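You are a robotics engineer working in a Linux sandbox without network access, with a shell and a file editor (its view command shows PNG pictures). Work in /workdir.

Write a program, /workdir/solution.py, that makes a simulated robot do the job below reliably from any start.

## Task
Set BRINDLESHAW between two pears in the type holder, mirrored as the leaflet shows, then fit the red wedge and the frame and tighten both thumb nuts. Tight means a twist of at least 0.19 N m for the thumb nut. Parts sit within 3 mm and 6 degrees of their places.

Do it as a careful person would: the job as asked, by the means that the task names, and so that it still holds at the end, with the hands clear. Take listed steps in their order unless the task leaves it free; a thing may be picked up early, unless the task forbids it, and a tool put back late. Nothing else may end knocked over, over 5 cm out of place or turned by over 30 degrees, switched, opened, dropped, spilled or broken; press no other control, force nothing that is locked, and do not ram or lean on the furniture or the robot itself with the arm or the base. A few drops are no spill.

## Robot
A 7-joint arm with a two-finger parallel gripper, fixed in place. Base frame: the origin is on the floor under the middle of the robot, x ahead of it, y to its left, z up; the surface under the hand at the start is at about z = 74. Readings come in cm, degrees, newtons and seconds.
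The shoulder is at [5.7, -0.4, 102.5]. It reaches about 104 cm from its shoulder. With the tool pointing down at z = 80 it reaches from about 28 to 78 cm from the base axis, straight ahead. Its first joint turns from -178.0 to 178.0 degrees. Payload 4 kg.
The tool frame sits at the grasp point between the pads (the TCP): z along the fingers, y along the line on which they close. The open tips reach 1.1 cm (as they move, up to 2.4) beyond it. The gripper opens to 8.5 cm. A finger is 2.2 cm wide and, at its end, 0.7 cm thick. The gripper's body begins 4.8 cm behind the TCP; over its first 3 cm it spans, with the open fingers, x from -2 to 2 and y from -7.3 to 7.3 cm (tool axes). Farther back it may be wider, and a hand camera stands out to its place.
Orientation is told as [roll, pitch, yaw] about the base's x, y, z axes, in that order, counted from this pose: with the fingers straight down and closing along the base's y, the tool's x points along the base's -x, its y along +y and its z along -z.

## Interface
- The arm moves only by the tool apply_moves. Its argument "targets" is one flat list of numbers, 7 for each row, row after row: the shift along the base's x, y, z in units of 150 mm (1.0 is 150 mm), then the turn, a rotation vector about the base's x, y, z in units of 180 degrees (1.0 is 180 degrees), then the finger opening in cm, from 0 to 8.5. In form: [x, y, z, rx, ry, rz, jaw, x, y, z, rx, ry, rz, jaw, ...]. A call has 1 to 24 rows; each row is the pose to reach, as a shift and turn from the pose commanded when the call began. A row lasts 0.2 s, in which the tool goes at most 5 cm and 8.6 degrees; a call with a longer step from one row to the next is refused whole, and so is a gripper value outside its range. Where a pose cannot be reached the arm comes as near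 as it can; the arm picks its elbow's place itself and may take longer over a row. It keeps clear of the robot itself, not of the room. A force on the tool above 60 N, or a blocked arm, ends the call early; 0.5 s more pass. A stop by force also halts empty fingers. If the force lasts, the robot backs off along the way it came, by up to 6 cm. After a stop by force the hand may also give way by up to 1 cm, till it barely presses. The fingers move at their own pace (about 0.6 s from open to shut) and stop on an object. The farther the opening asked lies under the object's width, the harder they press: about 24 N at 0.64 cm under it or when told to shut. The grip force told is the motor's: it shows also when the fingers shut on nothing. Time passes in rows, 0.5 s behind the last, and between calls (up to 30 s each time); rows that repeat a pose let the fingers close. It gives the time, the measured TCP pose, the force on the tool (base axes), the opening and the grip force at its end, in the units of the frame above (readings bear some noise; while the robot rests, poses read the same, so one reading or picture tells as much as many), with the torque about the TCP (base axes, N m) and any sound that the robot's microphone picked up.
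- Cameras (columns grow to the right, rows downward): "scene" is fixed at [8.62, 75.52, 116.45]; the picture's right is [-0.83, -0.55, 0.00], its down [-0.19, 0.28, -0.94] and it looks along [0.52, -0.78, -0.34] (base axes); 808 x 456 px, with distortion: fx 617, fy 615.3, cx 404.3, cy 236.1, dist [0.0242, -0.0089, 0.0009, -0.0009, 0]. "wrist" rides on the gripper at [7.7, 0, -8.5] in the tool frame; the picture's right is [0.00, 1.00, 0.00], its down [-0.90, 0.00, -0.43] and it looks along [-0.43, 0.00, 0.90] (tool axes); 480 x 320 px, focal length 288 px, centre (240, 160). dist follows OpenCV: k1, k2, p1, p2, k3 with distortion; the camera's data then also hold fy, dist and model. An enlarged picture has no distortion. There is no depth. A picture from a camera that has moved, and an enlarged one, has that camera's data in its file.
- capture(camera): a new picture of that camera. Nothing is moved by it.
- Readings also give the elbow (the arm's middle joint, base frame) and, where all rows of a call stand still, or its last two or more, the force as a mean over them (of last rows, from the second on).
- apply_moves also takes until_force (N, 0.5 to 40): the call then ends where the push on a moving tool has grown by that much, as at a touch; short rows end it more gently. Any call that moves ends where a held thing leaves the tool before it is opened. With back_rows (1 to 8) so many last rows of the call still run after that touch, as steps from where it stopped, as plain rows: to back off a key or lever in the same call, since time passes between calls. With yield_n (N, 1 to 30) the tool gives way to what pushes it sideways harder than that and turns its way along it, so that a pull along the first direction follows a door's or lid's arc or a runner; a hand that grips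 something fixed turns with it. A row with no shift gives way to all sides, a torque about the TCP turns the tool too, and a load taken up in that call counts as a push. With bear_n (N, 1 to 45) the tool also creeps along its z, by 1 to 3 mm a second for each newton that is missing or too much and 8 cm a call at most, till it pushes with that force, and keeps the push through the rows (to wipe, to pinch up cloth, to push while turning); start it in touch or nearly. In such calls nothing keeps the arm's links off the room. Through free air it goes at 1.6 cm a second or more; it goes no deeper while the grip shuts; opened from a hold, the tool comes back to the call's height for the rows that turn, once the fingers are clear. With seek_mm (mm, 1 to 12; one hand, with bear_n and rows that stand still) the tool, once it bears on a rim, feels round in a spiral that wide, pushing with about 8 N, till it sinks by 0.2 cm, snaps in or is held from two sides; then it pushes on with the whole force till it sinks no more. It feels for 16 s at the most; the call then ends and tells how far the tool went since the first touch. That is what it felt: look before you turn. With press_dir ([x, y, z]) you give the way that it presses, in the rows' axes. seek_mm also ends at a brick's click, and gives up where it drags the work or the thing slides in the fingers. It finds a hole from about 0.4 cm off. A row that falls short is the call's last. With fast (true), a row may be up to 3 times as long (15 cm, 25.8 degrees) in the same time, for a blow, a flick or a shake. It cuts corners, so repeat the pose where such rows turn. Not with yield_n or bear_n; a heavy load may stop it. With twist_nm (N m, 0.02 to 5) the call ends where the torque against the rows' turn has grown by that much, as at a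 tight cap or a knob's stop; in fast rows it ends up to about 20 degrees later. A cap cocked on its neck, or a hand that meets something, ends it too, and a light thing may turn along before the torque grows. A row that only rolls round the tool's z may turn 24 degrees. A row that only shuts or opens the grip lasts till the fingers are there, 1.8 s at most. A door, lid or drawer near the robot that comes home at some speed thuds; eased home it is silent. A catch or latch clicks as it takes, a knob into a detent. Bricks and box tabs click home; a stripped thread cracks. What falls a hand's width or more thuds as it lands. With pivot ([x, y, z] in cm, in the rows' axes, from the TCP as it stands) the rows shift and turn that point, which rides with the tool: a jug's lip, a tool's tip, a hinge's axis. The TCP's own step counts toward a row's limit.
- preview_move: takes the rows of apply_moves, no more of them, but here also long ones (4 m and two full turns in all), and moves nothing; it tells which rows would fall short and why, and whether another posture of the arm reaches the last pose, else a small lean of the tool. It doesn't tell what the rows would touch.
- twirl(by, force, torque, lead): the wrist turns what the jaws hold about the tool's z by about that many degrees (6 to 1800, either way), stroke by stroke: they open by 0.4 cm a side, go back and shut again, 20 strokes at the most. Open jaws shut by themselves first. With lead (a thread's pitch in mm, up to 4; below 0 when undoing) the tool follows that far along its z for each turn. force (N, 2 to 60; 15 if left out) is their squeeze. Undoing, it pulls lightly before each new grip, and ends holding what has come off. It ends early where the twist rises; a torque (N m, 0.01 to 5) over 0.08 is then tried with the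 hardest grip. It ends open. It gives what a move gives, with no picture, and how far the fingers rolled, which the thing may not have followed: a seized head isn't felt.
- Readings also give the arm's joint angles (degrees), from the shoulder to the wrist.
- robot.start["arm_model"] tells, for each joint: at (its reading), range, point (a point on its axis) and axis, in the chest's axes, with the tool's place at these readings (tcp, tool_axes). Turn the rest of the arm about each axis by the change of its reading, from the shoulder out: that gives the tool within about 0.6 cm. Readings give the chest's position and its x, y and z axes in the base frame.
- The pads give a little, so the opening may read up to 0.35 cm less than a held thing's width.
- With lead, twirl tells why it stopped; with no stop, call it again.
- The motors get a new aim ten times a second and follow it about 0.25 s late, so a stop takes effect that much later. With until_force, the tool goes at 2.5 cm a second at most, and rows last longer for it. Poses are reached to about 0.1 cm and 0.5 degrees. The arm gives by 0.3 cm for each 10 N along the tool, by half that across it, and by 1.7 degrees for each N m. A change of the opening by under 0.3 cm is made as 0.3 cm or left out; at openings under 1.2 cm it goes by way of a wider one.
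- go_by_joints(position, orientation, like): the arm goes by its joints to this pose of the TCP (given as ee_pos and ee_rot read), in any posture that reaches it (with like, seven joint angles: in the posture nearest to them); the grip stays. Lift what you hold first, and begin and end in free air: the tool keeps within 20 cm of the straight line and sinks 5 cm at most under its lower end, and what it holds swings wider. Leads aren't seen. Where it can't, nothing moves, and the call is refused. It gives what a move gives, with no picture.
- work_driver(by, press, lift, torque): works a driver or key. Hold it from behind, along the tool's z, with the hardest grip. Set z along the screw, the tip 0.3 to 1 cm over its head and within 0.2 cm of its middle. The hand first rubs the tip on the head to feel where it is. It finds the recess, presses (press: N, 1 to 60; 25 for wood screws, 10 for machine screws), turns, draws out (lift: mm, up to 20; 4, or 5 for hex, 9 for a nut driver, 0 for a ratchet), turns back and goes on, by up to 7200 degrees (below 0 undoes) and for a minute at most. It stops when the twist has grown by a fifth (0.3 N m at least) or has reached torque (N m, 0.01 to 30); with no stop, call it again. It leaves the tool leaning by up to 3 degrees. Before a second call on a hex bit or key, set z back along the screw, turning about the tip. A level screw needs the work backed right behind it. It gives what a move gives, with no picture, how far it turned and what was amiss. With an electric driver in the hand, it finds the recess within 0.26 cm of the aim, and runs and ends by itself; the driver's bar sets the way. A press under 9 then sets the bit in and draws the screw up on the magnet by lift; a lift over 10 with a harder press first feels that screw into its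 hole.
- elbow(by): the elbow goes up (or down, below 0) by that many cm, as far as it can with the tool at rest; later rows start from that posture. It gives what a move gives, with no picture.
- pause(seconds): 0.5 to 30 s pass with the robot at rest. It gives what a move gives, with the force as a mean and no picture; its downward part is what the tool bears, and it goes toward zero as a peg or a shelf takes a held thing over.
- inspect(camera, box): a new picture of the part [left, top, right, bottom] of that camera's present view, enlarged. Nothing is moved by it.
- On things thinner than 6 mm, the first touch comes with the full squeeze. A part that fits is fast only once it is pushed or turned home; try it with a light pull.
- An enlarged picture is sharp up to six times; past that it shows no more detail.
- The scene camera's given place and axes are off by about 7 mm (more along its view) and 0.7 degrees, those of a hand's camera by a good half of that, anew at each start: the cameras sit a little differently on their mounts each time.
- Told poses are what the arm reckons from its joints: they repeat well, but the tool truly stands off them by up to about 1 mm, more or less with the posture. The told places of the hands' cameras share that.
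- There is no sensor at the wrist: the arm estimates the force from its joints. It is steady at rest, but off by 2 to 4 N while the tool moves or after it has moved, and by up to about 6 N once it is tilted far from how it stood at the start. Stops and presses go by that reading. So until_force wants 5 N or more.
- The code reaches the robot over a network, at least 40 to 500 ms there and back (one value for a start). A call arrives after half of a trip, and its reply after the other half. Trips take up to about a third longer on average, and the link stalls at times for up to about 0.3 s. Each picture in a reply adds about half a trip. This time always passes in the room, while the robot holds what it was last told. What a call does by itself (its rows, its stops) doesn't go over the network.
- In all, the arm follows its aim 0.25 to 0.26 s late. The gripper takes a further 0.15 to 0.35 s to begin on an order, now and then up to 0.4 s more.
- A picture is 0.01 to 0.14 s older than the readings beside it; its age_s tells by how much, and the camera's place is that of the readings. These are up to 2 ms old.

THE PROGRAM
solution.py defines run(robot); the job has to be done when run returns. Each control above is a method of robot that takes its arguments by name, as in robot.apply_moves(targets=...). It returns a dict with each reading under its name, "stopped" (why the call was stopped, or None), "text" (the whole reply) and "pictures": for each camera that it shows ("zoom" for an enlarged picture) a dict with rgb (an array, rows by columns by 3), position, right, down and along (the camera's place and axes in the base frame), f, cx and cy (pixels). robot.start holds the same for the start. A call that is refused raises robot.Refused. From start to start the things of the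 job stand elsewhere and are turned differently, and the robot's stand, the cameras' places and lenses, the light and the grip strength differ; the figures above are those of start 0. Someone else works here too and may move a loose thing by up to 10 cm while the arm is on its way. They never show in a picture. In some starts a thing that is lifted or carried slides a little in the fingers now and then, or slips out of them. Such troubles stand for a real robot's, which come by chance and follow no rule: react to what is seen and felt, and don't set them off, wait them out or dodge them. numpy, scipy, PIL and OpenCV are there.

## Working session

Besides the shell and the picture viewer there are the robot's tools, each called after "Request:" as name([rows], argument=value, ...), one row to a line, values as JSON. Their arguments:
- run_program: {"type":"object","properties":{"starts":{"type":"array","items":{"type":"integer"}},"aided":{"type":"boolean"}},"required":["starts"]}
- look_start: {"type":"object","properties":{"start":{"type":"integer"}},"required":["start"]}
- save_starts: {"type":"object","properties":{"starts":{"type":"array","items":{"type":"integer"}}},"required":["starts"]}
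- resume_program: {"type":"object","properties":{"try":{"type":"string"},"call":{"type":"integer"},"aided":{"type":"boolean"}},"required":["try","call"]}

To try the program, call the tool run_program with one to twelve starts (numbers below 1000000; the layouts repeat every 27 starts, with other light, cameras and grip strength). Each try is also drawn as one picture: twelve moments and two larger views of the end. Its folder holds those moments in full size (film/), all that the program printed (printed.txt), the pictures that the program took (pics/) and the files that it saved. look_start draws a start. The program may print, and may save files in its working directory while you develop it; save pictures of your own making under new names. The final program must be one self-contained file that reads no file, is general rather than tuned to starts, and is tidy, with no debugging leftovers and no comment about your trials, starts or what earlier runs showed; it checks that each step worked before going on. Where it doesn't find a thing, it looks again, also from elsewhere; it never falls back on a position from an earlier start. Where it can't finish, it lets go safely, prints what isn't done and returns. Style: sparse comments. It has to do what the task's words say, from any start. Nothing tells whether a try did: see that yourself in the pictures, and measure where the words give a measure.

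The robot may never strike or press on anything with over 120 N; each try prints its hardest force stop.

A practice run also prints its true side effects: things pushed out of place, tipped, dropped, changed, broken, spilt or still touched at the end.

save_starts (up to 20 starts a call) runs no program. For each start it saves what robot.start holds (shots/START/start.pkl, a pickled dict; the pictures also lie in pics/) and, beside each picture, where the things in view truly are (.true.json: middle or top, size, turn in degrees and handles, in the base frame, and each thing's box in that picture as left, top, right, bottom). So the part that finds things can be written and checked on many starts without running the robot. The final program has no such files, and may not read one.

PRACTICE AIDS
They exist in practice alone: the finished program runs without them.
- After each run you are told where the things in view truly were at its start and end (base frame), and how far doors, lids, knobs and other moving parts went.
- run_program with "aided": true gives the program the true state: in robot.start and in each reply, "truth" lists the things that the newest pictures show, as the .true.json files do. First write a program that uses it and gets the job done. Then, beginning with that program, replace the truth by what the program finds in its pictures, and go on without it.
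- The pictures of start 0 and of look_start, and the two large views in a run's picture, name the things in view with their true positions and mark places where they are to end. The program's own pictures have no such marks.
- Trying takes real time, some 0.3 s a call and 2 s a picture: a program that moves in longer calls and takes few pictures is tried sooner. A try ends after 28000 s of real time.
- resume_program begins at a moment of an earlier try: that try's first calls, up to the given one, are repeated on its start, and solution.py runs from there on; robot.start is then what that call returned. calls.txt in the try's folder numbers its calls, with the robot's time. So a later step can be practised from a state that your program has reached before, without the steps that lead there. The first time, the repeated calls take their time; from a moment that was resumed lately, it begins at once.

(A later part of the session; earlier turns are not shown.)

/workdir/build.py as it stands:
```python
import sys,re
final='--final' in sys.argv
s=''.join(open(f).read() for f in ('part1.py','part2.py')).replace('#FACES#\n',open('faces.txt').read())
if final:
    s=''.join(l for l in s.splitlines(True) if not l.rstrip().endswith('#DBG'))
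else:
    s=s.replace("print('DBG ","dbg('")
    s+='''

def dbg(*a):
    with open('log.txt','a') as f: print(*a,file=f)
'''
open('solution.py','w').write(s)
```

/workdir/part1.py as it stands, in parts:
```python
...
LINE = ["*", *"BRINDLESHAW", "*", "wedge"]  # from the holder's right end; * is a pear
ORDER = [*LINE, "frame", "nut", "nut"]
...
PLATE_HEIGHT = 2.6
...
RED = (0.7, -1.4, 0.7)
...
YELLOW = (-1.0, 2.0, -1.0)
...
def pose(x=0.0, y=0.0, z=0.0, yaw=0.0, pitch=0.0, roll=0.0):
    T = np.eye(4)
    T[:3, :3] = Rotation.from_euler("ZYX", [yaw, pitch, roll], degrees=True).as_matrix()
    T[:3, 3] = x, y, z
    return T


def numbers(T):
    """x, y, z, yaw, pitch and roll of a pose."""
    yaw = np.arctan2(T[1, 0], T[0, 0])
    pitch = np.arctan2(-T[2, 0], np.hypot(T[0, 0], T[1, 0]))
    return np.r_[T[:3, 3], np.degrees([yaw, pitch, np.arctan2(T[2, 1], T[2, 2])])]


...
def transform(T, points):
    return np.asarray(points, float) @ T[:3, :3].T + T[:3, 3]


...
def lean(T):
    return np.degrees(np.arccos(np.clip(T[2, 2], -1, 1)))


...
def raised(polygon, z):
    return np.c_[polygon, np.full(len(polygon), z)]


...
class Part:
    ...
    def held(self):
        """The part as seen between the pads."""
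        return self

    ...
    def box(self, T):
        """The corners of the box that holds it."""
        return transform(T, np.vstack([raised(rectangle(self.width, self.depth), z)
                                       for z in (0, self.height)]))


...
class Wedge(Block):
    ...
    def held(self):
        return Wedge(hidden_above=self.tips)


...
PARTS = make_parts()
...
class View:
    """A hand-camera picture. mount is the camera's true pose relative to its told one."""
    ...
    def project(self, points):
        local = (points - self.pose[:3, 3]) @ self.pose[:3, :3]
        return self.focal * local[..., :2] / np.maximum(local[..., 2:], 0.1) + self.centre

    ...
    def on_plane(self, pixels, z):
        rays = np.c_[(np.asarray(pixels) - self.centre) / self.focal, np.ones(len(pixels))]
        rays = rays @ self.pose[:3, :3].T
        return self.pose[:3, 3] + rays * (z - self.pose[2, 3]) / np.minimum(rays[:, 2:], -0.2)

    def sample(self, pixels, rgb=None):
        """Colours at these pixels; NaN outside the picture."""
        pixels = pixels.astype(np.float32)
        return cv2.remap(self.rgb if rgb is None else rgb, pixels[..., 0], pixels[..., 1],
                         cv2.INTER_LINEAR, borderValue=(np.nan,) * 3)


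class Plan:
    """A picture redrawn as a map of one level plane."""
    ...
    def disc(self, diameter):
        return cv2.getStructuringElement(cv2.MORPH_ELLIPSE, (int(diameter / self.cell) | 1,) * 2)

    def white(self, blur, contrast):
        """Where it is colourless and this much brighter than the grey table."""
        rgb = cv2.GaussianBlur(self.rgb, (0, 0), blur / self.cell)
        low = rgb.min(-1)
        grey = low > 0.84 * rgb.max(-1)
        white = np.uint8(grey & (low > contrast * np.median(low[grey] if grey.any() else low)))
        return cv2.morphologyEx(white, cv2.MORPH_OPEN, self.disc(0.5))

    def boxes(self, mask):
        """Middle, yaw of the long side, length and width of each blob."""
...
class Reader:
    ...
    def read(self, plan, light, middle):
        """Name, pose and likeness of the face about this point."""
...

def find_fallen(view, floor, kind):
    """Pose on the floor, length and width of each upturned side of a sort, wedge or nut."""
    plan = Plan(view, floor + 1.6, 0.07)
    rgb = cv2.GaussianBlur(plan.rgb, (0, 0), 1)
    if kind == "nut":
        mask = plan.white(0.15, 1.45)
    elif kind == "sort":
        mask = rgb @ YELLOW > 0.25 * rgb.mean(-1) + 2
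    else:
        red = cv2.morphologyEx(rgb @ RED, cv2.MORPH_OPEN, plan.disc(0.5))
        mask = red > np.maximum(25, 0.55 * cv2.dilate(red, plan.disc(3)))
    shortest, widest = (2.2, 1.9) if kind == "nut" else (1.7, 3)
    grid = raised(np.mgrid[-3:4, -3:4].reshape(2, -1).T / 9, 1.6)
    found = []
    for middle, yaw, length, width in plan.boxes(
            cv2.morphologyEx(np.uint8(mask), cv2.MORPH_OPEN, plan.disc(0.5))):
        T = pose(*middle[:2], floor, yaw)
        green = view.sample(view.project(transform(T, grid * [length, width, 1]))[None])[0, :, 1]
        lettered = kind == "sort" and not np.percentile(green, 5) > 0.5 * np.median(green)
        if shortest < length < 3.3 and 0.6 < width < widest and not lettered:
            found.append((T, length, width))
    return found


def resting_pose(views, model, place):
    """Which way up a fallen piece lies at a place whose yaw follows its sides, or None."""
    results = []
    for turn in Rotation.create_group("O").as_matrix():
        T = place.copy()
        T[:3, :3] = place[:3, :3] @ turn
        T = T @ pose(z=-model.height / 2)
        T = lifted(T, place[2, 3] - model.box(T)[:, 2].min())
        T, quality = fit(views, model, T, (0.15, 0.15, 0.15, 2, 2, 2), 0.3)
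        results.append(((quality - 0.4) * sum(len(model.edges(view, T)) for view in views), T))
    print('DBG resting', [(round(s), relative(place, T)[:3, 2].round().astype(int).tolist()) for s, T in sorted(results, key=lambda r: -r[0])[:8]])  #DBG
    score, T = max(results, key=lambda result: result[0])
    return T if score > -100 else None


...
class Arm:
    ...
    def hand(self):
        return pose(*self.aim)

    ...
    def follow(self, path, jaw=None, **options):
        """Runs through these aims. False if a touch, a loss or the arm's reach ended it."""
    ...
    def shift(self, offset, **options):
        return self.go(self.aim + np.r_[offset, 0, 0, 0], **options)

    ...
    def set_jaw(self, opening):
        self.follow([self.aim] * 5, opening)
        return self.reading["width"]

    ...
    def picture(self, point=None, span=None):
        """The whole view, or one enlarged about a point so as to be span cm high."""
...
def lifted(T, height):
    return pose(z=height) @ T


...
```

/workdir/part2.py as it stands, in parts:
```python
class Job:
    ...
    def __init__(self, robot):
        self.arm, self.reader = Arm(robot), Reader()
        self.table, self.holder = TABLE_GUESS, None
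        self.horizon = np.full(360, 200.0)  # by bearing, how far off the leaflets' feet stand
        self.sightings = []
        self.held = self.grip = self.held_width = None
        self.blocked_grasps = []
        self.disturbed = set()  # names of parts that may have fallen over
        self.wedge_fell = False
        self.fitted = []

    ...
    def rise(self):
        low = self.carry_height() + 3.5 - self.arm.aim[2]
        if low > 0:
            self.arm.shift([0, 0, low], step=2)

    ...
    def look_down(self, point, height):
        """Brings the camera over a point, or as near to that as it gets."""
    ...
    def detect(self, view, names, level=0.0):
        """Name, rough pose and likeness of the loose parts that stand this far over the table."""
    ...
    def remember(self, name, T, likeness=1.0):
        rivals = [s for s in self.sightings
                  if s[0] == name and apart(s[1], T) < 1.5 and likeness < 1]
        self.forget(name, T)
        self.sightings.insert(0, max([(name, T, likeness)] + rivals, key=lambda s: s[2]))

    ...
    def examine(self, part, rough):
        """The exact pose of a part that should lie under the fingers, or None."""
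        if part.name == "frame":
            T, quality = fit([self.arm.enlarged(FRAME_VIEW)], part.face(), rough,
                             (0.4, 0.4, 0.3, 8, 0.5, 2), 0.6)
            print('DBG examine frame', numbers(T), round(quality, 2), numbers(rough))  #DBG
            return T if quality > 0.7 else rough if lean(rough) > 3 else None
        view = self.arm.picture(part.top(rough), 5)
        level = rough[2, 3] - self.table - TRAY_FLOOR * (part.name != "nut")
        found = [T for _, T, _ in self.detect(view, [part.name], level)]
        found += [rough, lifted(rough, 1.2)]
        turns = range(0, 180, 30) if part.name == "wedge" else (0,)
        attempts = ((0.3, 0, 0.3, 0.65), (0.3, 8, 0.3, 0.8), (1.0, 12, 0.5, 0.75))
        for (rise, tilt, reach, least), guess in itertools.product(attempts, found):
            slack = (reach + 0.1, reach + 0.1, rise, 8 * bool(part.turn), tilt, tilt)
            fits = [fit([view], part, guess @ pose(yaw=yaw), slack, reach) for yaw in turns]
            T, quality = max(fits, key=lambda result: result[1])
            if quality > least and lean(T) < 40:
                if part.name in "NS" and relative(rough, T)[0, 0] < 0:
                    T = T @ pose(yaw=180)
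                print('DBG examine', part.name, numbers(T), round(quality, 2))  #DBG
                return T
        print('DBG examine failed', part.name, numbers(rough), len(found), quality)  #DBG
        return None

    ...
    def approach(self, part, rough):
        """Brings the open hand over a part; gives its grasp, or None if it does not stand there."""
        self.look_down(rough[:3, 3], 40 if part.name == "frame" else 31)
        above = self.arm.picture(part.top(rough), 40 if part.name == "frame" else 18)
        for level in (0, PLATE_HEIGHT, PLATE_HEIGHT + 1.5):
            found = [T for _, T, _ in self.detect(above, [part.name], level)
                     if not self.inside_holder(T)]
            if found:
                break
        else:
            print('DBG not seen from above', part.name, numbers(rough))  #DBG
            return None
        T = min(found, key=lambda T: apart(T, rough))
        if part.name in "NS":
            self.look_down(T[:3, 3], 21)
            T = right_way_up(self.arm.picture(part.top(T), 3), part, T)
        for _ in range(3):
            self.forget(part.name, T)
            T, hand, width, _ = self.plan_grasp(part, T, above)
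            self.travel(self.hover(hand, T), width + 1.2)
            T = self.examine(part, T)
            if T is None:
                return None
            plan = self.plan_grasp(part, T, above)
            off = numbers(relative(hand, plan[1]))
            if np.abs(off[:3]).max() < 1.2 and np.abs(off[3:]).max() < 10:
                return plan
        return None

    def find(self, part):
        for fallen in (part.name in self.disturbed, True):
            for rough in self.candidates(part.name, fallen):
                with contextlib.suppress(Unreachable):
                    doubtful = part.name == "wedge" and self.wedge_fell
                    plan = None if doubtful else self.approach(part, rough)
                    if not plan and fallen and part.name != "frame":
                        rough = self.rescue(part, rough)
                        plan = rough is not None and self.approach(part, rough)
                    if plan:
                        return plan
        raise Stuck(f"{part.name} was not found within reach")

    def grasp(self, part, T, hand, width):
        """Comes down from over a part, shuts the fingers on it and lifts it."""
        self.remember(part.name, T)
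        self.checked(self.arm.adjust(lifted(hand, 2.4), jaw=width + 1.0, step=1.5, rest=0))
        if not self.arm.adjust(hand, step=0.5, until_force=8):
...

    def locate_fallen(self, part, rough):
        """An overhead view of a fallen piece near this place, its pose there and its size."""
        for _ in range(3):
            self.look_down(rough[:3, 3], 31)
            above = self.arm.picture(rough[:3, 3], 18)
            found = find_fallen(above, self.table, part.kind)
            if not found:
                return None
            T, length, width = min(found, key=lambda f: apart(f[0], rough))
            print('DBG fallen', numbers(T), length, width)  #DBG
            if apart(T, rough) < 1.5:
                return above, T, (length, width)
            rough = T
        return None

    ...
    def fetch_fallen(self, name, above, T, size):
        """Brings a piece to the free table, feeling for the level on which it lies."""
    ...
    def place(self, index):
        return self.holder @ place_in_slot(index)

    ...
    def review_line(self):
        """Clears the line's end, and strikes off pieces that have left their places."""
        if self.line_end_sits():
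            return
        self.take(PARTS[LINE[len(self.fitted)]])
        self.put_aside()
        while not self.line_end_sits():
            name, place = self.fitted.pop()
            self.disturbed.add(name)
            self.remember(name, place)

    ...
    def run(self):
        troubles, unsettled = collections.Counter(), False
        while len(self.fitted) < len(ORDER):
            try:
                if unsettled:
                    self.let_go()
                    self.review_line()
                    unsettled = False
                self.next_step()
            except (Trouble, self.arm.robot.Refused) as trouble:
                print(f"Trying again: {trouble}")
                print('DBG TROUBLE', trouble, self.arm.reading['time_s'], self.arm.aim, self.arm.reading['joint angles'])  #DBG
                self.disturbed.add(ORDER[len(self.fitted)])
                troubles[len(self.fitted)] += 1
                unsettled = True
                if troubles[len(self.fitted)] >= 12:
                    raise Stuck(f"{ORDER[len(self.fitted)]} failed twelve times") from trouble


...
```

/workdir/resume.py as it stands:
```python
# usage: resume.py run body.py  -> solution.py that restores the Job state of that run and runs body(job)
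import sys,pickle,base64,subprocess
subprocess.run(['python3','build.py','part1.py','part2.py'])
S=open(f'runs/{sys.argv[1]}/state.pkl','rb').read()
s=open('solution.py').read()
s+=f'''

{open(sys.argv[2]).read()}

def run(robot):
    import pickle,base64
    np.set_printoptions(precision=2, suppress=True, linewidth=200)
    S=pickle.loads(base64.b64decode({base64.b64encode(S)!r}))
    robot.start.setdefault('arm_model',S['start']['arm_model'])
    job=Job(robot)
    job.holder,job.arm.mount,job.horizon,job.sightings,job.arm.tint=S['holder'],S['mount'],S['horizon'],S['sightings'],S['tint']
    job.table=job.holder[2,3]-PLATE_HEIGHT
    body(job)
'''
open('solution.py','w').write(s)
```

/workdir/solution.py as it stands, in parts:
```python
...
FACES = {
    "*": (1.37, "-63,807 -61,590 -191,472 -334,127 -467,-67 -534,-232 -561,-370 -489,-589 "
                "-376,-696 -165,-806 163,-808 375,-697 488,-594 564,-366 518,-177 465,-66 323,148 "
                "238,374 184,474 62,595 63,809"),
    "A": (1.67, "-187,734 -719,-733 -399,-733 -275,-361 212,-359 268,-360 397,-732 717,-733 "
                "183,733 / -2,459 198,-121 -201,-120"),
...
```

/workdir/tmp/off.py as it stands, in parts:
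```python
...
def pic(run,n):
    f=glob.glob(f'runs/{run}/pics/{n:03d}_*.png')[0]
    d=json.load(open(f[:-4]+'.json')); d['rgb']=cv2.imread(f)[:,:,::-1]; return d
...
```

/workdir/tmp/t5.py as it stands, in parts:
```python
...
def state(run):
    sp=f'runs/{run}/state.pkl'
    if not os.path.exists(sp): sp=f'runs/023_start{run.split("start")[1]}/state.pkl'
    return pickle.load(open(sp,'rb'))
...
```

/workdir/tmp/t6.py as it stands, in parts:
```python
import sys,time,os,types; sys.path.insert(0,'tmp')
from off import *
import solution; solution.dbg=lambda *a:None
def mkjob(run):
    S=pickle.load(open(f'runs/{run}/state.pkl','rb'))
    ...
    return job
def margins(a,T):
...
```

```bash
cd /workdir && cp part1.py tmp/part1_v6.py && cp part2.py tmp/part2_v6.py && python3 - <<'E'
def sub(f, a, b):
    s=open(f).read(); assert s.count(a)==1,(f,a,s.count(a)); open(f,'w').write(s.replace(a,b))
s=open('part1.py').read()
a=s.index('def find_fallen'); b=s.index('def resting_pose')
s=s[:a]+'''def colour_mask(plan, kind):
    """Where a map has the colour of sorts, wedges or nuts."""
    rgb = cv2.GaussianBlur(plan.rgb, (0, 0), 1)
    if kind == "nut":
        return plan.white(0.15, 1.45)
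    if kind == "sort":
        return np.uint8(rgb @ YELLOW > 0.25 * rgb.mean(-1) + 2)
    red = cv2.morphologyEx(rgb @ RED, cv2.MORPH_OPEN, plan.disc(0.5))
    return np.uint8(red > np.maximum(25, 0.55 * cv2.dilate(red, plan.disc(3))))


def find_fallen(view, floor, kind):
    """Pose on the floor, length and width of each upturned side of a sort, wedge or nut."""
    plan = Plan(view, floor + 1.6, 0.07)
    mask = cv2.morphologyEx(colour_mask(plan, kind), cv2.MORPH_OPEN, plan.disc(0.5))
    shortest, widest = (2.2, 1.9) if kind == "nut" else (1.7, 3)
    grid = raised(np.mgrid[-3:4, -3:4].reshape(2, -1).T / 9, 1.6)
    found = []
    for middle, yaw, length, width in plan.boxes(mask):
        T = pose(*middle[:2], floor, yaw)
        green = view.sample(view.project(transform(T, grid * [length, width, 1]))[None])[0, :, 1]
        lettered = kind == "sort" and not np.percentile(green, 5) > 0.5 * np.median(green)
        if shortest < length < 3.3 and 0.6 < width < widest and not lettered:
            found.append((T, length, width))
    return found


def find_strays(view, floor, kind, others):
    """The same for a piece at any slant: whatever has its colour and is none of the others."""
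    plan = Plan(view, floor + 2.5, 0.07)
    mask = colour_mask(plan, kind)
    for name, T in others:
        corners = view.on_plane(view.project(PARTS[name].box(T)), plan.z)[:, :2]
        cv2.fillConvexPoly(mask, cv2.convexHull(np.int32((corners - plan.origin) / plan.cell)), 0)
    mask = cv2.morphologyEx(mask, cv2.MORPH_OPEN, plan.disc(0.2))
    mask = cv2.morphologyEx(mask, cv2.MORPH_CLOSE, plan.disc(0.9))
    return [(pose(*middle[:2], floor, yaw), length, width)
            for middle, yaw, length, width in plan.boxes(mask) if 1.4 < length < 3.6 and width > 0.6]


'''+s[b:]
open('part1.py','w').write(s)
sub('part2.py','''        self.disturbed = set()  # names of parts that may have fallen over
''','''        self.disturbed = {}  # where parts may have fallen over, by name
''')
sub('part2.py','''            self.disturbed.add(name)
''','''            self.disturbed[name] = place
''')
sub('part2.py','''                self.disturbed.add(ORDER[len(self.fitted)])
''','''                self.disturbed[ORDER[len(self.fitted)]] = self.arm.hand()
''')
sub('part2.py','''for level in (0, PLATE_HEIGHT, PLATE_HEIGHT + 1.5):''','''for level in (0, 1.3, PLATE_HEIGHT, PLATE_HEIGHT + 1.5):''')
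sub('part2.py','''                    if plan:
                        return plan
        raise Stuck''','''                    if plan:
                        return plan
            if part.name in self.disturbed and part.name != "frame":
                with contextlib.suppress(Unreachable):
                    found = self.locate_fallen(part, self.disturbed[part.name], askew=True)
                    if found:
                        self.fetch_fallen(part.name, *found)
        raise Stuck''')
sub('part2.py','''    def locate_fallen(self, part, rough):
        """An overhead view of a fallen piece near this place, its pose there and its size."""
        for _ in range(3):
            self.look_down(rough[:3, 3], 31)
            above = self.arm.picture(rough[:3, 3], 18)
            found = find_fallen(above, self.table, part.kind)
''','''    def locate_fallen(self, part, rough, askew=False):
        """An overhead view of a fallen piece near this place, its pose there and its size."""
        for _ in range(3):
            self.look_down(rough[:3, 3], 31)
            above = self.arm.picture([*rough[:2, 3], self.table], 18)
            if askew:
                others = [s[:2] for s in self.detect(above, set(FACES) - {part.name})]
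                others += [s for s in self.fitted if s[0] != "frame"]
                found = find_strays(above, self.table, part.kind, others)
            else:
                found = find_fallen(above, self.table, part.kind)
''')
E
python3 build.py && cat > tmp/t10.py <<'E'
import sys; sys.path.insert(0,'tmp')
from t6 import *
def show(run,ns,name,k):
    job=mkjob(run); S=pickle.load(open(f'runs/{run}/state.pkl','rb'))
    job.fitted=[(n,job.place(i)) for i,n in enumerate(LINE[:k])]
    for n in ns:
        v=View(pic(run,n),S['mount'],S['tint'])
        others=[s[:2] for s in job.detect(v,set(FACES)-{name})]+job.fitted
        print(run,n,[(numbers(T)[[0,1,3]].round(1).tolist(),round(l,2),round(w,2)) for T,l,w in find_strays(v,job.table,PARTS[name].kind,others)])
show('042_start41',(393,395,403,378,358,346),'A',10)
show('041_start21',(133,147,149,151,221,195),'R',2)
E
python3 tmp/t10.py
```

```text
042_start41 393 [([61.2, -2.7, 180.0], 1.61, 1.47)]
042_start41 395 [([61.3, -2.7, 180.0], 1.61, 1.47)]
042_start41 403 [([61.2, -2.7, 7.6], 1.48, 1.42)]
042_start41 378 []
042_start41 358 []
042_start41 346 []
041_start21 133 [([59.4, -37.7, 153.4], 1.7, 1.48), ([60.9, -50.8, 175.6], 1.55, 1.45)]
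041_start21 147 [([58.7, -31.1, 90.0], 2.45, 2.1)]
041_start21 149 [([58.8, -31.1, 90.0], 2.45, 2.1)]
041_start21 151 [([58.8, -31.4, 90.0], 2.38, 2.03), ([57.5, -43.2, 25.2], 1.54, 0.78)]
041_start21 221 [([62.7, 31.5, 55.0], 2.02, 1.74), ([66.2, 24.2, 180.0], 1.68, 1.61)]
041_start21 195 [([50.0, -10.0, 80.5], 1.49, 1.45)]
```

```bash
cd /workdir && cat > tmp/t11.py <<'E'
import sys; sys.path.insert(0,'tmp')
from t6 import *
run='042_start41'; S=pickle.load(open(f'runs/{run}/state.pkl','rb'))
v=View(pic(run,403),S['mount'],S['tint']); p=Plan(v,76.4,0.07)
c=((np.array([61.5,-2.8])-p.origin)/p.cell).astype(int)
m=colour_mask(p,'sort')
for r in range(c[1]-14,c[1]+15,2): print(''.join('#' if x else '.' for x in m[r,c[0]-22:c[0]+26]))
print(p.rgb[c[1],c[0]+8:c[0]+26:2].round())
E
python3 tmp/t11.py
```

```text
................................................
................................................
................................................
..........####..................................
........##########..............................
.........###############........................
...........################.....................
...........#################.......#............
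...........#################....................
..........#################.....................
.........#################......................
.......################..............##.........
.........########...............................
................................................
................................................
[[ 30.  25.  18.]
 [ 47.  36.  19.]
 [ 74.  60.  30.]
 [ 71.  58.  29.]
 [ 71.  58.  27.]
 [ 68.  54.  28.]
 [ 74.  67.  54.]
 [164. 164. 162.]
 [168. 167. 164.]]
```

```bash
cd /workdir && python3 - <<'E'
def sub(f, a, b):
    s=open(f).read(); assert s.count(a)==1,(f,a,s.count(a)); open(f,'w').write(s.replace(a,b))
sub('part1.py','''    return [(pose(*middle[:2], floor, yaw), length, width)
            for middle, yaw, length, width in plan.boxes(mask) if 1.4 < length < 3.6 and width > 0.6]
''','''    return [(pose(*middle[:2], floor, yaw), max(length, 2.0), max(width, 1.4))
            for middle, yaw, length, width in plan.boxes(mask) if 1.1 < length < 3.6]
''')
E
sed -n 343,347p runs/042_start41/calls.txt
cat > tmp/body3.py <<'E'
def restore(job, n):
    for i, name in enumerate(ORDER[:n]):
        job.fitted.append((name, job.place(i) if i < len(LINE) else job.holder))
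    job.sightings = [s for s in job.sightings if (s[0] not in ORDER[:n] or s[0]=='*' and s[1][1,3]>0) and 'fallen' not in s[0]]

def body(job):
    restore(job, 10)
    job.sightings = [s for s in job.sightings if s[0] != 'A']
    job.disturbed['A'] = job.arm.hand()
    job.remember('A', pose(*job.arm.aim[:2], job.table))
    job.rise()
    if MODE == 1:
        candidates = job.candidates
        def none_first(name, fallen):
            job.candidates = candidates
            return []
        job.candidates = none_first
    ORDER[12:] = []
    job.run()
MODE = 0
E
python3 resume.py 042_start41 tmp/body3.py
```

```text
343 583.5 s apply_moves
344 584.7 s apply_moves
345 586.0 s apply_moves
346 586.3 s inspect
347 590.5 s apply_moves
```

Request:
resume_program(try="042_start41", call=344)

```text
start 41: the program ran to its end; ended at 962 s after 266 calls; force stops 0; side effects: none; picture: runs/043_start41/film.png
truly, at the start (base frame, cm): pear ornament middle [64.9, 26.2, 75.6], turned 100.0 degrees; letter b type middle [70.2, 20.2, 75.6], turned 8.0 degrees; letter r type middle [60.1, -41.1, 75.6], turned -106.0 degrees; letter i type middle [59.2, 26.5, 75.6], turned -97.0 degrees; letter n type middle [62.9, -53.5, 75.6], turned 90.0 degrees; letter d type middle [58.9, 20.8, 75.6], turned -96.0 degrees; letter l type middle [58.7, -46.6, 75.6], turned 158.0 degrees; letter e type middle [64.2, -48.0, 75.6], turned -98.0 degrees; letter s type middle [64.5, 20.5, 75.6], turned -84.0 degrees; letter h type middle [70.9, 31.6, 75.6], turned -104.0 degrees; letter a type middle [59.5, 32.2, 75.6], turned -180.0 degrees; letter w type middle [65.2, 31.9, 75.6], turned -106.0 degrees; pear ornament middle [57.3, -52.2, 75.6], turned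 -100.0 degrees; locking wedge middle [53.2, -45.3, 75.4], turned -14.0 degrees; locking frame middle [72.3, -16.1, 75.7], turned -96.0 degrees; thumb nut middle [70.9, 5.1, 74.5], turned -61.0 degrees
truly, at the end (base frame, cm): pear ornament middle [64.9, 26.2, 75.6], turned 100.0 degrees; letter b type middle [61.5, -18.3, 77.2], turned -90.0 degrees; letter r type middle [61.5, -16.7, 77.2], turned -90.0 degrees; letter i type middle [61.5, -15.4, 77.2], turned -90.0 degrees; letter n type middle [61.5, -14.2, 77.2], turned -90.0 degrees; letter d type middle [61.5, -12.6, 77.2], turned -90.0 degrees; letter l type middle [61.5, -11.2, 77.2], turned -90.0 degrees; letter e type middle [61.5, -9.8, 77.2], turned -90.0 degrees; letter s type middle [61.5, -8.3, 77.2], turned -90.0 degrees; letter h type middle [61.5, -6.8, 77.2], turned -90.0 degrees; letter a type middle [61.5, -5.2, 77.2], turned -90.0 degrees; letter w type middle [61.5, -3.2, 77.2], turned -90.0 degrees; pear ornament middle [61.5, -19.8, 77.2], turned -90.0 degrees; locking wedge middle [53.2, -45.3, 75.4], turned -14.0 degrees; locking frame middle [72.3, -16.1, 75.7], turned -96.0 degrees; thumb nut middle [70.9, 5.1, 74.5], turned -61.0 degrees
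Trying again: A left the fingers
```

```bash
cd /workdir && grep -vE "^elbow|^crowding|bring" runs/043_start41/log.txt | cut -c1-190
```

```text
examine A [ 61.91  -2.45  76.51 -88.12   2.36  20.84] 0.86
examine A [ 61.02  -2.74  76.47 -85.53  -0.     0.  ] 0.66
examine A [ 61.96  -2.64  76.34 -88.41   0.6   21.45] 0.88
candidates A None [('A', [61.2, -2.6])]
examine failed A [ 61.24  -2.7   75.63 -90.    -0.     0.  ] 2 0.25
candidates A 61 [('A', [61.3, -2.7])]
examine failed A [ 61.17  -2.67  75.63 -85.    -0.     0.  ] 2 0.25609756097560976
candidates A 48 [('A', [61.7, -2.8])]
examine A [ 61.95  -2.56  76.4  -88.12   1.66  21.18] 0.87
examine A [ 61.03  -2.76  76.47 -85.54  -0.     0.  ] 0.65
examine A [ 61.95  -2.59  76.38 -88.2    1.3   21.23] 0.9
candidates A 72 []
candidates A 38 [('fallen sort', [61.5, -8.8]), ('fallen sort', [61.5, -13.2]), ('fallen sort', [61.5, -16.9])]
examine A [ 61.98  -2.69  76.26 -88.44   0.32  21.56] 0.9
examine A [ 61.03  -2.75  76.43 -85.76  -0.     0.  ] 0.65
examine A [ 61.95  -2.54  76.41 -88.27   1.69  21.16] 0.88
not seen from above A [ 61.5  -13.2   73.93  90.    -0.     0.  ]
not seen from above A [ 61.5  -16.88  73.93  90.    -0.     0.  ]
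fallen [61.18 -2.65 73.93  0.   -0.    0.  ] 2.0 1.4700000000000002
fallen [61.18 -2.71 73.93 90.   -0.    0.  ] 2.0 1.4700000000000002
fetch fallen 1.68 20.3 [ 61.17  -2.72  79.2  180.     0.    -0.1 ]
examine A [  51.06  -10.09   74.   -100.9    -0.      0.  ] 0.9
gripped A 2.0 28.0 [ 51.12  -9.75  77.25 259.1    0.     0.  ] [0.1, -0.6, -0.2] 890.3
TROUBLE A left the fingers 893.4 [ 53.5   -0.78  82.51 270.2   -0.3   -0.1 ] [-12.2, 39.0, -17.6, 97.7, 15.8, 45.9, 77.4]
set H [ 0.06  0.    0.   -0.06 -0.    0.  ] 1.0
examine A [ 52.5   -5.03  73.98 -94.93  -0.     0.  ] 0.92
gripped A 2.0 27.4 [ 52.53  -4.69  77.23 265.07   0.     0.  ] [0.0, -0.4, -0.9] 911.2
held A [ 0.04 -0.01  0.01  0.03 -0.05  0.03] 1.05 tight 1.0  916.2
set A [-0.05  0.01  0.    0.11 -0.    0.  ] 1.0
examine W [  65.18   31.96   74.38 -106.25   -0.      0.  ] 0.95
gripped W 2.0 27.7 [ 65.19  32.01  77.63 253.75   0.     0.  ] [-0.5, 0.6, -1.2] 942.1
held W [ 0.04 -0.05 -0.02 -0.16 -0.13  0.04] 1.05 tight 1.0  948.3
set W [-0.02  0.01  0.   -0.27 -0.    0.  ] 1.0
```

```bash
cd /workdir && python3 - <<'E'
def sub(f, a, b):
    s=open(f).read(); assert s.count(a)==1,(f,a,s.count(a)); open(f,'w').write(s.replace(a,b))
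sub('part2.py','''        found += [rough, lifted(rough, 1.2)]
''','''        given = [rough, lifted(rough, 1.2)]
        found = given + found if lean(rough) > 3 else found + given
''')
E
cat > tmp/stress.py <<'E'
def body(job):
    rng = np.random.default_rng(SEED)
    arm, go = job.arm, job.arm.go
    dropped = collections.Counter()
    def slipping(goal, jaw=None, step=4.0, rest=1, **options):
        k = len(job.fitted)
        near = np.linalg.norm(goal[:2] - job.holder[:2, 3]) < 16
        moving = np.linalg.norm(goal[:3] - arm.aim[:3]) > 1.5
        if (job.held and job.held.top_edges is not None and moving and not options and not dropped[k]
                and k >= FIRST and rng.random() < (0.4 if near else 0.15)):
            dropped[k] += 1
            change = goal - arm.aim
            count = max(2, int(max(np.linalg.norm(change[:3]) / step, np.abs(change[3:]).sum() / 8.3)) + 1)
            path = [arm.aim + change * (i + 1) / count for i in range(count)]
            cut = int(rng.integers(max(0, count - 8), count))
            if cut: arm.follow(path[:cut])
            dbg('INJECT', job.held.name, arm.aim, arm.reading['time_s'])
            arm.follow(path[cut:cut + 4] + path[cut:cut + 4][-1:] * 2, job.held_width + 0.6)
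            arm.shift([0, 0, 4]); arm.set_jaw(0.5); arm.set_jaw(0.5)
            return False
        return go(goal, jaw, step, rest, **options)
    arm.go = slipping
    try: job.run(); print('DONE')
    except Stuck as e: print('STUCK', e)
SEED, FIRST = 1, 0
E
cat > tmp/first.sh <<'E'
#!/bin/bash
# call number at which the survey of a run ended
awk '$4=="capture"{n=$1} $1>75{exit} END{print n+2}' /workdir/runs/$1/calls.txt
E
chmod +x tmp/first.sh; for r in 042_start35 042_start27 041_start19; do awk '$1>50 && $1<76 {printf "%s:%s ", $1, substr($4,1,3)}' runs/$r/calls.txt; echo; done; python3 resume.py 042_start35 tmp/stress.py
```

```text
51:ins 52:app 53:elb 54:cap 55:ins 56:ins 57:app 58:app 59:elb 60:ins 61:app 62:ins 63:app 64:app 65:app 66:app 67:app 68:app 69:ins 70:app 71:app 72:app 73:app 74:app 75:app 
51:ins 52:app 53:elb 54:cap 55:ins 56:ins 57:app 58:app 59:elb 60:ins 61:app 62:app 63:ins 64:app 65:app 66:app 67:app 68:app 69:app 70:app 71:elb 72:ins 73:app 74:ins 75:app 
51:ins 52:app 53:elb 54:cap 55:ins 56:ins 57:app 58:app 59:elb 60:ins 61:app 62:app 63:ins 64:app 65:app 66:app 67:app 68:app 69:app 70:ins 71:app 72:app 73:app 74:app 75:app 
```

Request:
resume_program(try="042_start35", call=56)

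```text
start 35: the program ran to its end; ended at 2034 s after 971 calls; force stops 0; side effects: none; picture: runs/044_start35/film.png
truly, at the start (base frame, cm): pear ornament middle [46.7, 24.9, 75.6], turned 101.0 degrees; letter b type middle [52.1, 18.9, 75.6], turned 8.0 degrees; letter r type middle [51.1, -31.4, 75.6], turned -113.0 degrees; letter i type middle [41.0, 25.1, 75.6], turned -97.0 degrees; letter n type middle [52.6, -44.1, 75.6], turned 84.0 degrees; letter d type middle [40.7, 19.4, 75.6], turned -95.0 degrees; letter l type middle [49.2, -36.8, 75.6], turned 151.0 degrees; letter e type middle [54.5, -38.7, 75.6], turned -104.0 degrees; letter s type middle [46.4, 19.2, 75.6], turned -83.0 degrees; letter h type middle [52.6, 30.3, 75.6], turned -104.0 degrees; letter a type middle [41.2, 30.8, 75.6], turned -179.0 degrees; letter w type middle [46.9, 30.6, 75.6], turned -106.0 degrees; pear ornament middle [47.2, -42.1, 75.6], turned -106.0 degrees; locking wedge middle [43.8, -34.8, 75.4], turned -21.0 degrees; locking frame middle [64.0, 0.1, 75.7], turned -92.0 degrees; thumb nut middle [72.6, 10.2, 74.5], turned -90.0 degrees
truly, at the end (base frame, cm): pear ornament middle [51.5, 3.5, 77.2], turned -90.0 degrees; letter b type middle [51.5, -13.2, 77.2], turned -90.0 degrees; letter r type middle [51.5, -11.6, 77.2], turned -90.0 degrees; letter i type middle [51.5, -10.4, 77.2], turned 90.0 degrees; letter n type middle [51.5, -9.2, 77.2], turned -90.0 degrees; letter d type middle [51.5, -7.6, 77.2], turned -90.0 degrees; letter l type middle [51.5, -6.2, 77.2], turned -90.0 degrees; letter e type middle [51.5, -4.8, 77.2], turned -90.0 degrees; letter s type middle [51.5, -3.3, 77.2], turned -90.0 degrees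; letter h type middle [51.5, -1.8, 77.2], turned -90.0 degrees; letter a type middle [51.5, -0.2, 77.2], turned -90.0 degrees; letter w type middle [51.5, 1.7, 77.2], turned -90.0 degrees; pear ornament middle [51.5, -14.7, 77.2], turned -90.0 degrees; locking wedge middle [51.5, 4.9, 77.0], turned -90.0 degrees; locking frame middle [51.5, -5.1, 76.9], turned -90.0 degrees; thumb nut middle [51.5, -19.0, 77.7], turned -89.0 degrees
Trying again: * left the fingers
Trying again: R left the fingers
Trying again: I left the fingers
Trying again: I left the fingers
Trying again: N left the fingers
Trying again: D left the fingers
Trying again: L left the fingers
Trying again: S left the fingers
Trying again: H left the fingers
Trying again: W left the fingers
Trying again: * left the fingers
Trying again: wedge left the fingers
Trying again: wedge left the fingers
Trying again: nut left the fingers
Trying again: the fingers met something on their way to nut
Trying again: the fingers met something on their way to nut
Trying again: the fingers met something on their way to nut
DONE
```

```bash
cd /workdir && python3 build.py; d=$(ls -d runs/* | tail -1); echo $d; grep -E "INJECT|TROUBLE|fetch fallen|candidates|failed|BLOCKED" $d/log.txt | cut -c1-120
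```

```text
runs/044_start35
INJECT * [ 47.45 -10.18  82.62 270.03   0.     0.  ] 90.6
TROUBLE * left the fingers 97.1 [ 51.45 -10.17  86.62 270.03   0.     0.  ] [-23.3, 33.7, -15.9, 97.6, 11.5, 50.3, 92.9]
fetch fallen 1.41 38.2 [ 58.43 -10.46  76.52 180.     0.     0.  ]
INJECT R [ 44.59 -10.65  82.62 266.8    0.     0.  ] 303.1
TROUBLE R left the fingers 309.1 [ 43.47  -7.25  86.62 270.03   0.     0.  ] [-12.3, 24.0, -1.5, 114.0, 0.8, 41.8, 100.2
fetch fallen 2.0 45.1 [43.   -0.66 76.56 90.    0.    0.  ]
INJECT I [ 43.49  -5.64  82.62 270.03   0.     0.  ] 445.2
TROUBLE I left the fingers 451.6 [ 51.49  -5.64  86.62 270.03   0.     0.  ] [-7.5, 31.6, 0.0, 99.7, -0.3, 48.5, 97.4]
fetch fallen 0.88 45.0 [ 44.49  -6.23  76.58 180.     0.     0.  ]
TROUBLE I left the fingers 573.6 [ 39.99  -6.38  81.35 198.2   -0.1   -0.4 ] [-17.3, 28.0, -8.2, 123.2, 7.1, 29.5, 22.0]
INJECT N [ 47.49  -4.73  82.62 270.03   0.     0.  ] 693.5
TROUBLE N left the fingers 699.5 [ 51.49  -4.73  86.62 270.03   0.     0.  ] [-15.8, 32.7, -14.7, 99.4, 10.6, 49.2, 86.0
fetch fallen 2.37 39.0 [ 51.45  -7.99  79.14 247.7    0.2    0.  ]
INJECT D [ 42.1    8.29  82.62 267.57   0.     0.  ] 846.5
TROUBLE D left the fingers 853.1 [ 43.48  -3.23  86.62 270.03   0.     0.  ] [4.1, 23.6, 12.7, 115.3, -8.0, 42.1, 103.6]
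INJECT L [ 45.94 -15.82  82.62 222.5    0.     0.  ] 899.4
TROUBLE L left the fingers 906.1 [ 44.3   -6.39  86.62 254.19   0.     0.  ] [-11.4, 24.6, -2.2, 112.9, 1.2, 42.4, 82.4]
INJECT S [ 44.62   8.51  82.62 272.8    0.     0.  ] 1014.0
TROUBLE S left the fingers 1020.1 [ 43.49   1.12  86.62 270.03   0.     0.  ] [14.2, 23.6, 16.9, 115.6, -10.0, 42.2, 99.
INJECT H [ 43.48   2.65  82.62 270.03   0.     0.  ] 1067.1
TROUBLE H left the fingers 1073.5 [ 51.48   2.65  86.62 270.03   0.     0.  ] [11.7, 31.5, 12.7, 100.5, -9.0, 48.9, 94.9
candidates H None [('H', [42.8, 2.2])]
INJECT W [ 46.86  30.66  80.16 254.48   0.     0.  ] 1160.0
TROUBLE W left the fingers 1166.2 [ 46.86  30.66  86.62 254.48   0.     0.  ] [52.2, 38.7, 25.3, 89.1, -18.7, 56.4, 53.0
INJECT * [ 44.09  11.18  82.62 237.7    0.     0.  ] 1218.0
TROUBLE * left the fingers 1224.5 [ 43.48   8.08  86.62 270.03   0.     0.  ] [21.8, 24.1, 12.9, 114.1, -7.7, 42.2, 85.9
TROUBLE wedge left the fingers 1273.7 [51.49  9.67 82.55 90.3   0.3   0.  ] [38.2, 41.3, 41.0, 101.3, -33.9, 50.4, -71.6
candidates wedge None [('wedge', [42.9, 9.4])]
fetch fallen 1.12 45.0 [ 43.2    9.28  76.58 164.05   0.     0.  ]
INJECT wedge [ 39.17  -4.93  78.72 173.21   0.     0.  ] 1399.1
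TROUBLE wedge left the fingers 1405.5 [ 39.17  -4.93  86.62 173.21   0.     0.  ] [0.7, 19.4, 11.8, 122.4, -6.0, 38.7, 8
INJECT nut [ 52.99 -16.89  83.66 253.22   0.     0.  ] 1522.6
TROUBLE nut left the fingers 1528.8 [ 51.49 -18.97  87.79 269.77   0.     0.  ] [-28.9, 35.0, -9.8, 91.2, 7.0, 54.4, 106
TROUBLE the fingers met something on their way to nut 1540.9 [ 52.58 -17.43  80.59 161.6   -0.2   -0.2 ] [-10.0, 42.0, 1
TROUBLE the fingers met something on their way to nut 1559.0 [ 52.53 -17.46  80.41 131.7    0.1    0.1 ] [-6.6, 42.7, 22
TROUBLE the fingers met something on their way to nut 1576.5 [ 52.46 -17.5   80.58 191.9    0.2   -0.2 ] [-17.5, 41.2, 5
```

```bash
cd /workdir && sed -i 's/^SEED, FIRST = .*/SEED, FIRST = 2, 0/' tmp/stress.py && python3 resume.py 042_start27 tmp/stress.py
```

```text
(no output)
```

Request:
resume_program(try="042_start27", call=56)

```text
start 27: the program ran to its end; ended at 1982 s after 879 calls; force stops 0; side effects: none; picture: runs/045_start27/film.png
truly, at the start (base frame, cm): pear ornament middle [52.7, 29.6, 75.6], turned 128.0 degrees; letter b type middle [60.2, 26.8, 75.6], turned 36.0 degrees; letter r type middle [51.1, -34.3, 75.6], turned -104.0 degrees; letter i type middle [47.5, 27.2, 75.6], turned -69.0 degrees; letter n type middle [54.5, -46.6, 75.6], turned 93.0 degrees; letter d type middle [49.9, 22.0, 75.6], turned -68.0 degrees; letter l type middle [50.0, -39.9, 75.6], turned 160.0 degrees; letter e type middle [55.6, -41.0, 75.6], turned -96.0 degrees; letter s type middle [55.1, 24.4, 75.6], turned -56.0 degrees; letter h type middle [55.4, 37.1, 75.6], turned -76.0 degrees; letter a type middle [45.1, 32.3, 75.6], turned -152.0 degrees; letter w type middle [50.3, 34.7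, 75.6], turned -78.0 degrees; pear ornament middle [48.9, -45.5, 75.6], turned -97.0 degrees; locking wedge middle [44.4, -38.8, 75.4], turned -12.0 degrees; locking frame middle [66.0, -9.1, 75.7], turned -89.0 degrees; thumb nut middle [75.7, 3.1, 74.5], turned -82.0 degrees
truly, at the end (base frame, cm): pear ornament middle [56.5, 3.4, 77.2], turned -90.0 degrees; letter b type middle [56.5, -13.3, 77.2], turned -90.0 degrees; letter r type middle [56.5, -11.7, 77.2], turned -90.0 degrees; letter i type middle [56.5, -10.5, 77.2], turned -90.0 degrees; letter n type middle [56.5, -9.3, 77.2], turned -90.0 degrees; letter d type middle [56.5, -7.8, 77.2], turned -90.0 degrees; letter l type middle [56.5, -6.3, 77.2], turned -90.0 degrees; letter e type middle [56.5, -4.9, 77.2], turned -90.0 degrees; letter s type middle [56.5, -3.5, 77.2], turned -90.0 degrees; letter h type middle [56.5, -2.0, 77.2], turned -90.0 degrees; letter a type middle [56.5, -0.4, 77.2], turned -90.0 degrees; letter w type middle [56.5, 1.6, 77.2], turned -90.0 degrees; pear ornament middle [56.5, -14.8, 77.2], turned -90.0 degrees; locking wedge middle [56.5, 4.6, 77.0], turned 90.0 degrees; locking frame middle [56.6, -5.0, 76.9], turned -90.0 degrees; thumb nut middle [56.5, 9.0, 77.7], turned 166.0 degrees
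Trying again: * left the fingers
Trying again: * left the fingers
Trying again: B left the fingers
Trying again: R left the fingers
Trying again: I left the fingers
Trying again: D left the fingers
Trying again: D left the fingers
Trying again: S left the fingers
Trying again: H left the fingers
Trying again: A left the fingers
Trying again: A left the fingers
Trying again: A left the fingers
Trying again: * left the fingers
Trying again: the fingers met something on their way to *
Trying again: wedge left the fingers
DONE
```

```bash
cd /workdir && sed -i 's/^SEED, FIRST = .*/SEED, FIRST = 3, 0/' tmp/stress.py && python3 resume.py 041_start21 tmp/stress.py; awk '$1>50 && $1<62 {printf "%s:%s ", $1, substr($4,1,3)}' runs/041_start21/calls.txt
```

```text
51:ins 52:app 53:elb 54:cap 55:ins 56:ins 57:app 58:ins 59:app 60:ins 61:app 
```

Request:
resume_program(try="041_start21", call=56)

```text
start 21: the program ran to its end; ended at 2691 s after 1195 calls; force stops 0; side effects: none; picture: runs/046_start21/film.png
truly, at the start (base frame, cm): pear ornament middle [60.7, 26.1, 75.6], turned 83.0 degrees; letter b type middle [64.1, 18.8, 75.6], turned -9.0 degrees; letter r type middle [59.5, -38.1, 75.6], turned -113.0 degrees; letter i type middle [55.3, 28.1, 75.6], turned -114.0 degrees; letter n type middle [60.8, -50.8, 75.6], turned 83.0 degrees; letter d type middle [53.4, 22.7, 75.6], turned -112.0 degrees; letter l type middle [57.5, -43.4, 75.6], turned 151.0 degrees; letter e type middle [62.8, -45.5, 75.6], turned -105.0 degrees; letter s type middle [58.7, 20.8, 75.6], turned -101.0 degrees; letter h type middle [68.0, 29.5, 75.6], turned -121.0 degrees; letter a type middle [57.3, 33.4, 75.6], turned 164.0 degrees; letter w type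 middle [62.6, 31.5, 75.6], turned -123.0 degrees; pear ornament middle [55.5, -48.8, 75.6], turned -107.0 degrees; locking wedge middle [52.2, -41.4, 75.4], turned -21.0 degrees; locking frame middle [71.5, -12.2, 75.7], turned -86.0 degrees; thumb nut middle [81.0, 6.0, 74.5], turned 119.0 degrees
truly, at the end (base frame, cm): pear ornament middle [61.5, -19.8, 77.2], turned -90.0 degrees; letter b type middle [61.5, -18.3, 77.2], turned -90.0 degrees; letter r type middle [61.5, -16.7, 77.2], turned -90.0 degrees; letter i type middle [61.5, -15.5, 77.2], turned -90.0 degrees; letter n type middle [61.5, -14.3, 77.2], turned -90.0 degrees; letter d type middle [61.5, -12.7, 77.2], turned -90.0 degrees; letter l type middle [61.5, -11.2, 77.2], turned -90.0 degrees; letter e type middle [61.5, -9.9, 77.2], turned -90.0 degrees; letter s type middle [61.5, -8.4, 77.2], turned -90.0 degrees; letter h type middle [61.5, -6.9, 77.2], turned -90.0 degrees; letter a type middle [61.5, -5.3, 77.2], turned -90.0 degrees; letter w type middle [61.5, -3.2, 77.2], turned -90.0 degrees; pear ornament middle [61.5, -1.4, 77.2], turned -90.0 degrees; locking wedge middle [61.5, -0.1, 77.0], turned -90.0 degrees; locking frame middle [61.6, -10.1, 76.9], turned -90.0 degrees; thumb nut middle [61.5, -24.0, 77.7], turned -90.0 degrees
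Trying again: * left the fingers
Trying again: B left the fingers
Trying again: R left the fingers
Trying again: I left the fingers
Trying again: D left the fingers
Trying again: L left the fingers
Trying again: E left the fingers
Trying again: S left the fingers
Trying again: H left the fingers
Trying again: H left the fingers
Trying again: A left the fingers
Trying again: A left the fingers
Trying again: * left the fingers
Trying again: * left the fingers
Trying again: wedge left the fingers
Trying again: wedge left the fingers
Trying again: frame left the fingers
Trying again: the fingers met something on their way to frame
Trying again: the fingers met something on their way to frame
Trying again: nut left the fingers
Trying again: nut left the fingers
STUCK a thumb nut does not run down
```

```bash
cd /workdir && python3 build.py; ls -d runs/* | tail -2
```

```text
runs/045_start27
runs/046_start21
```

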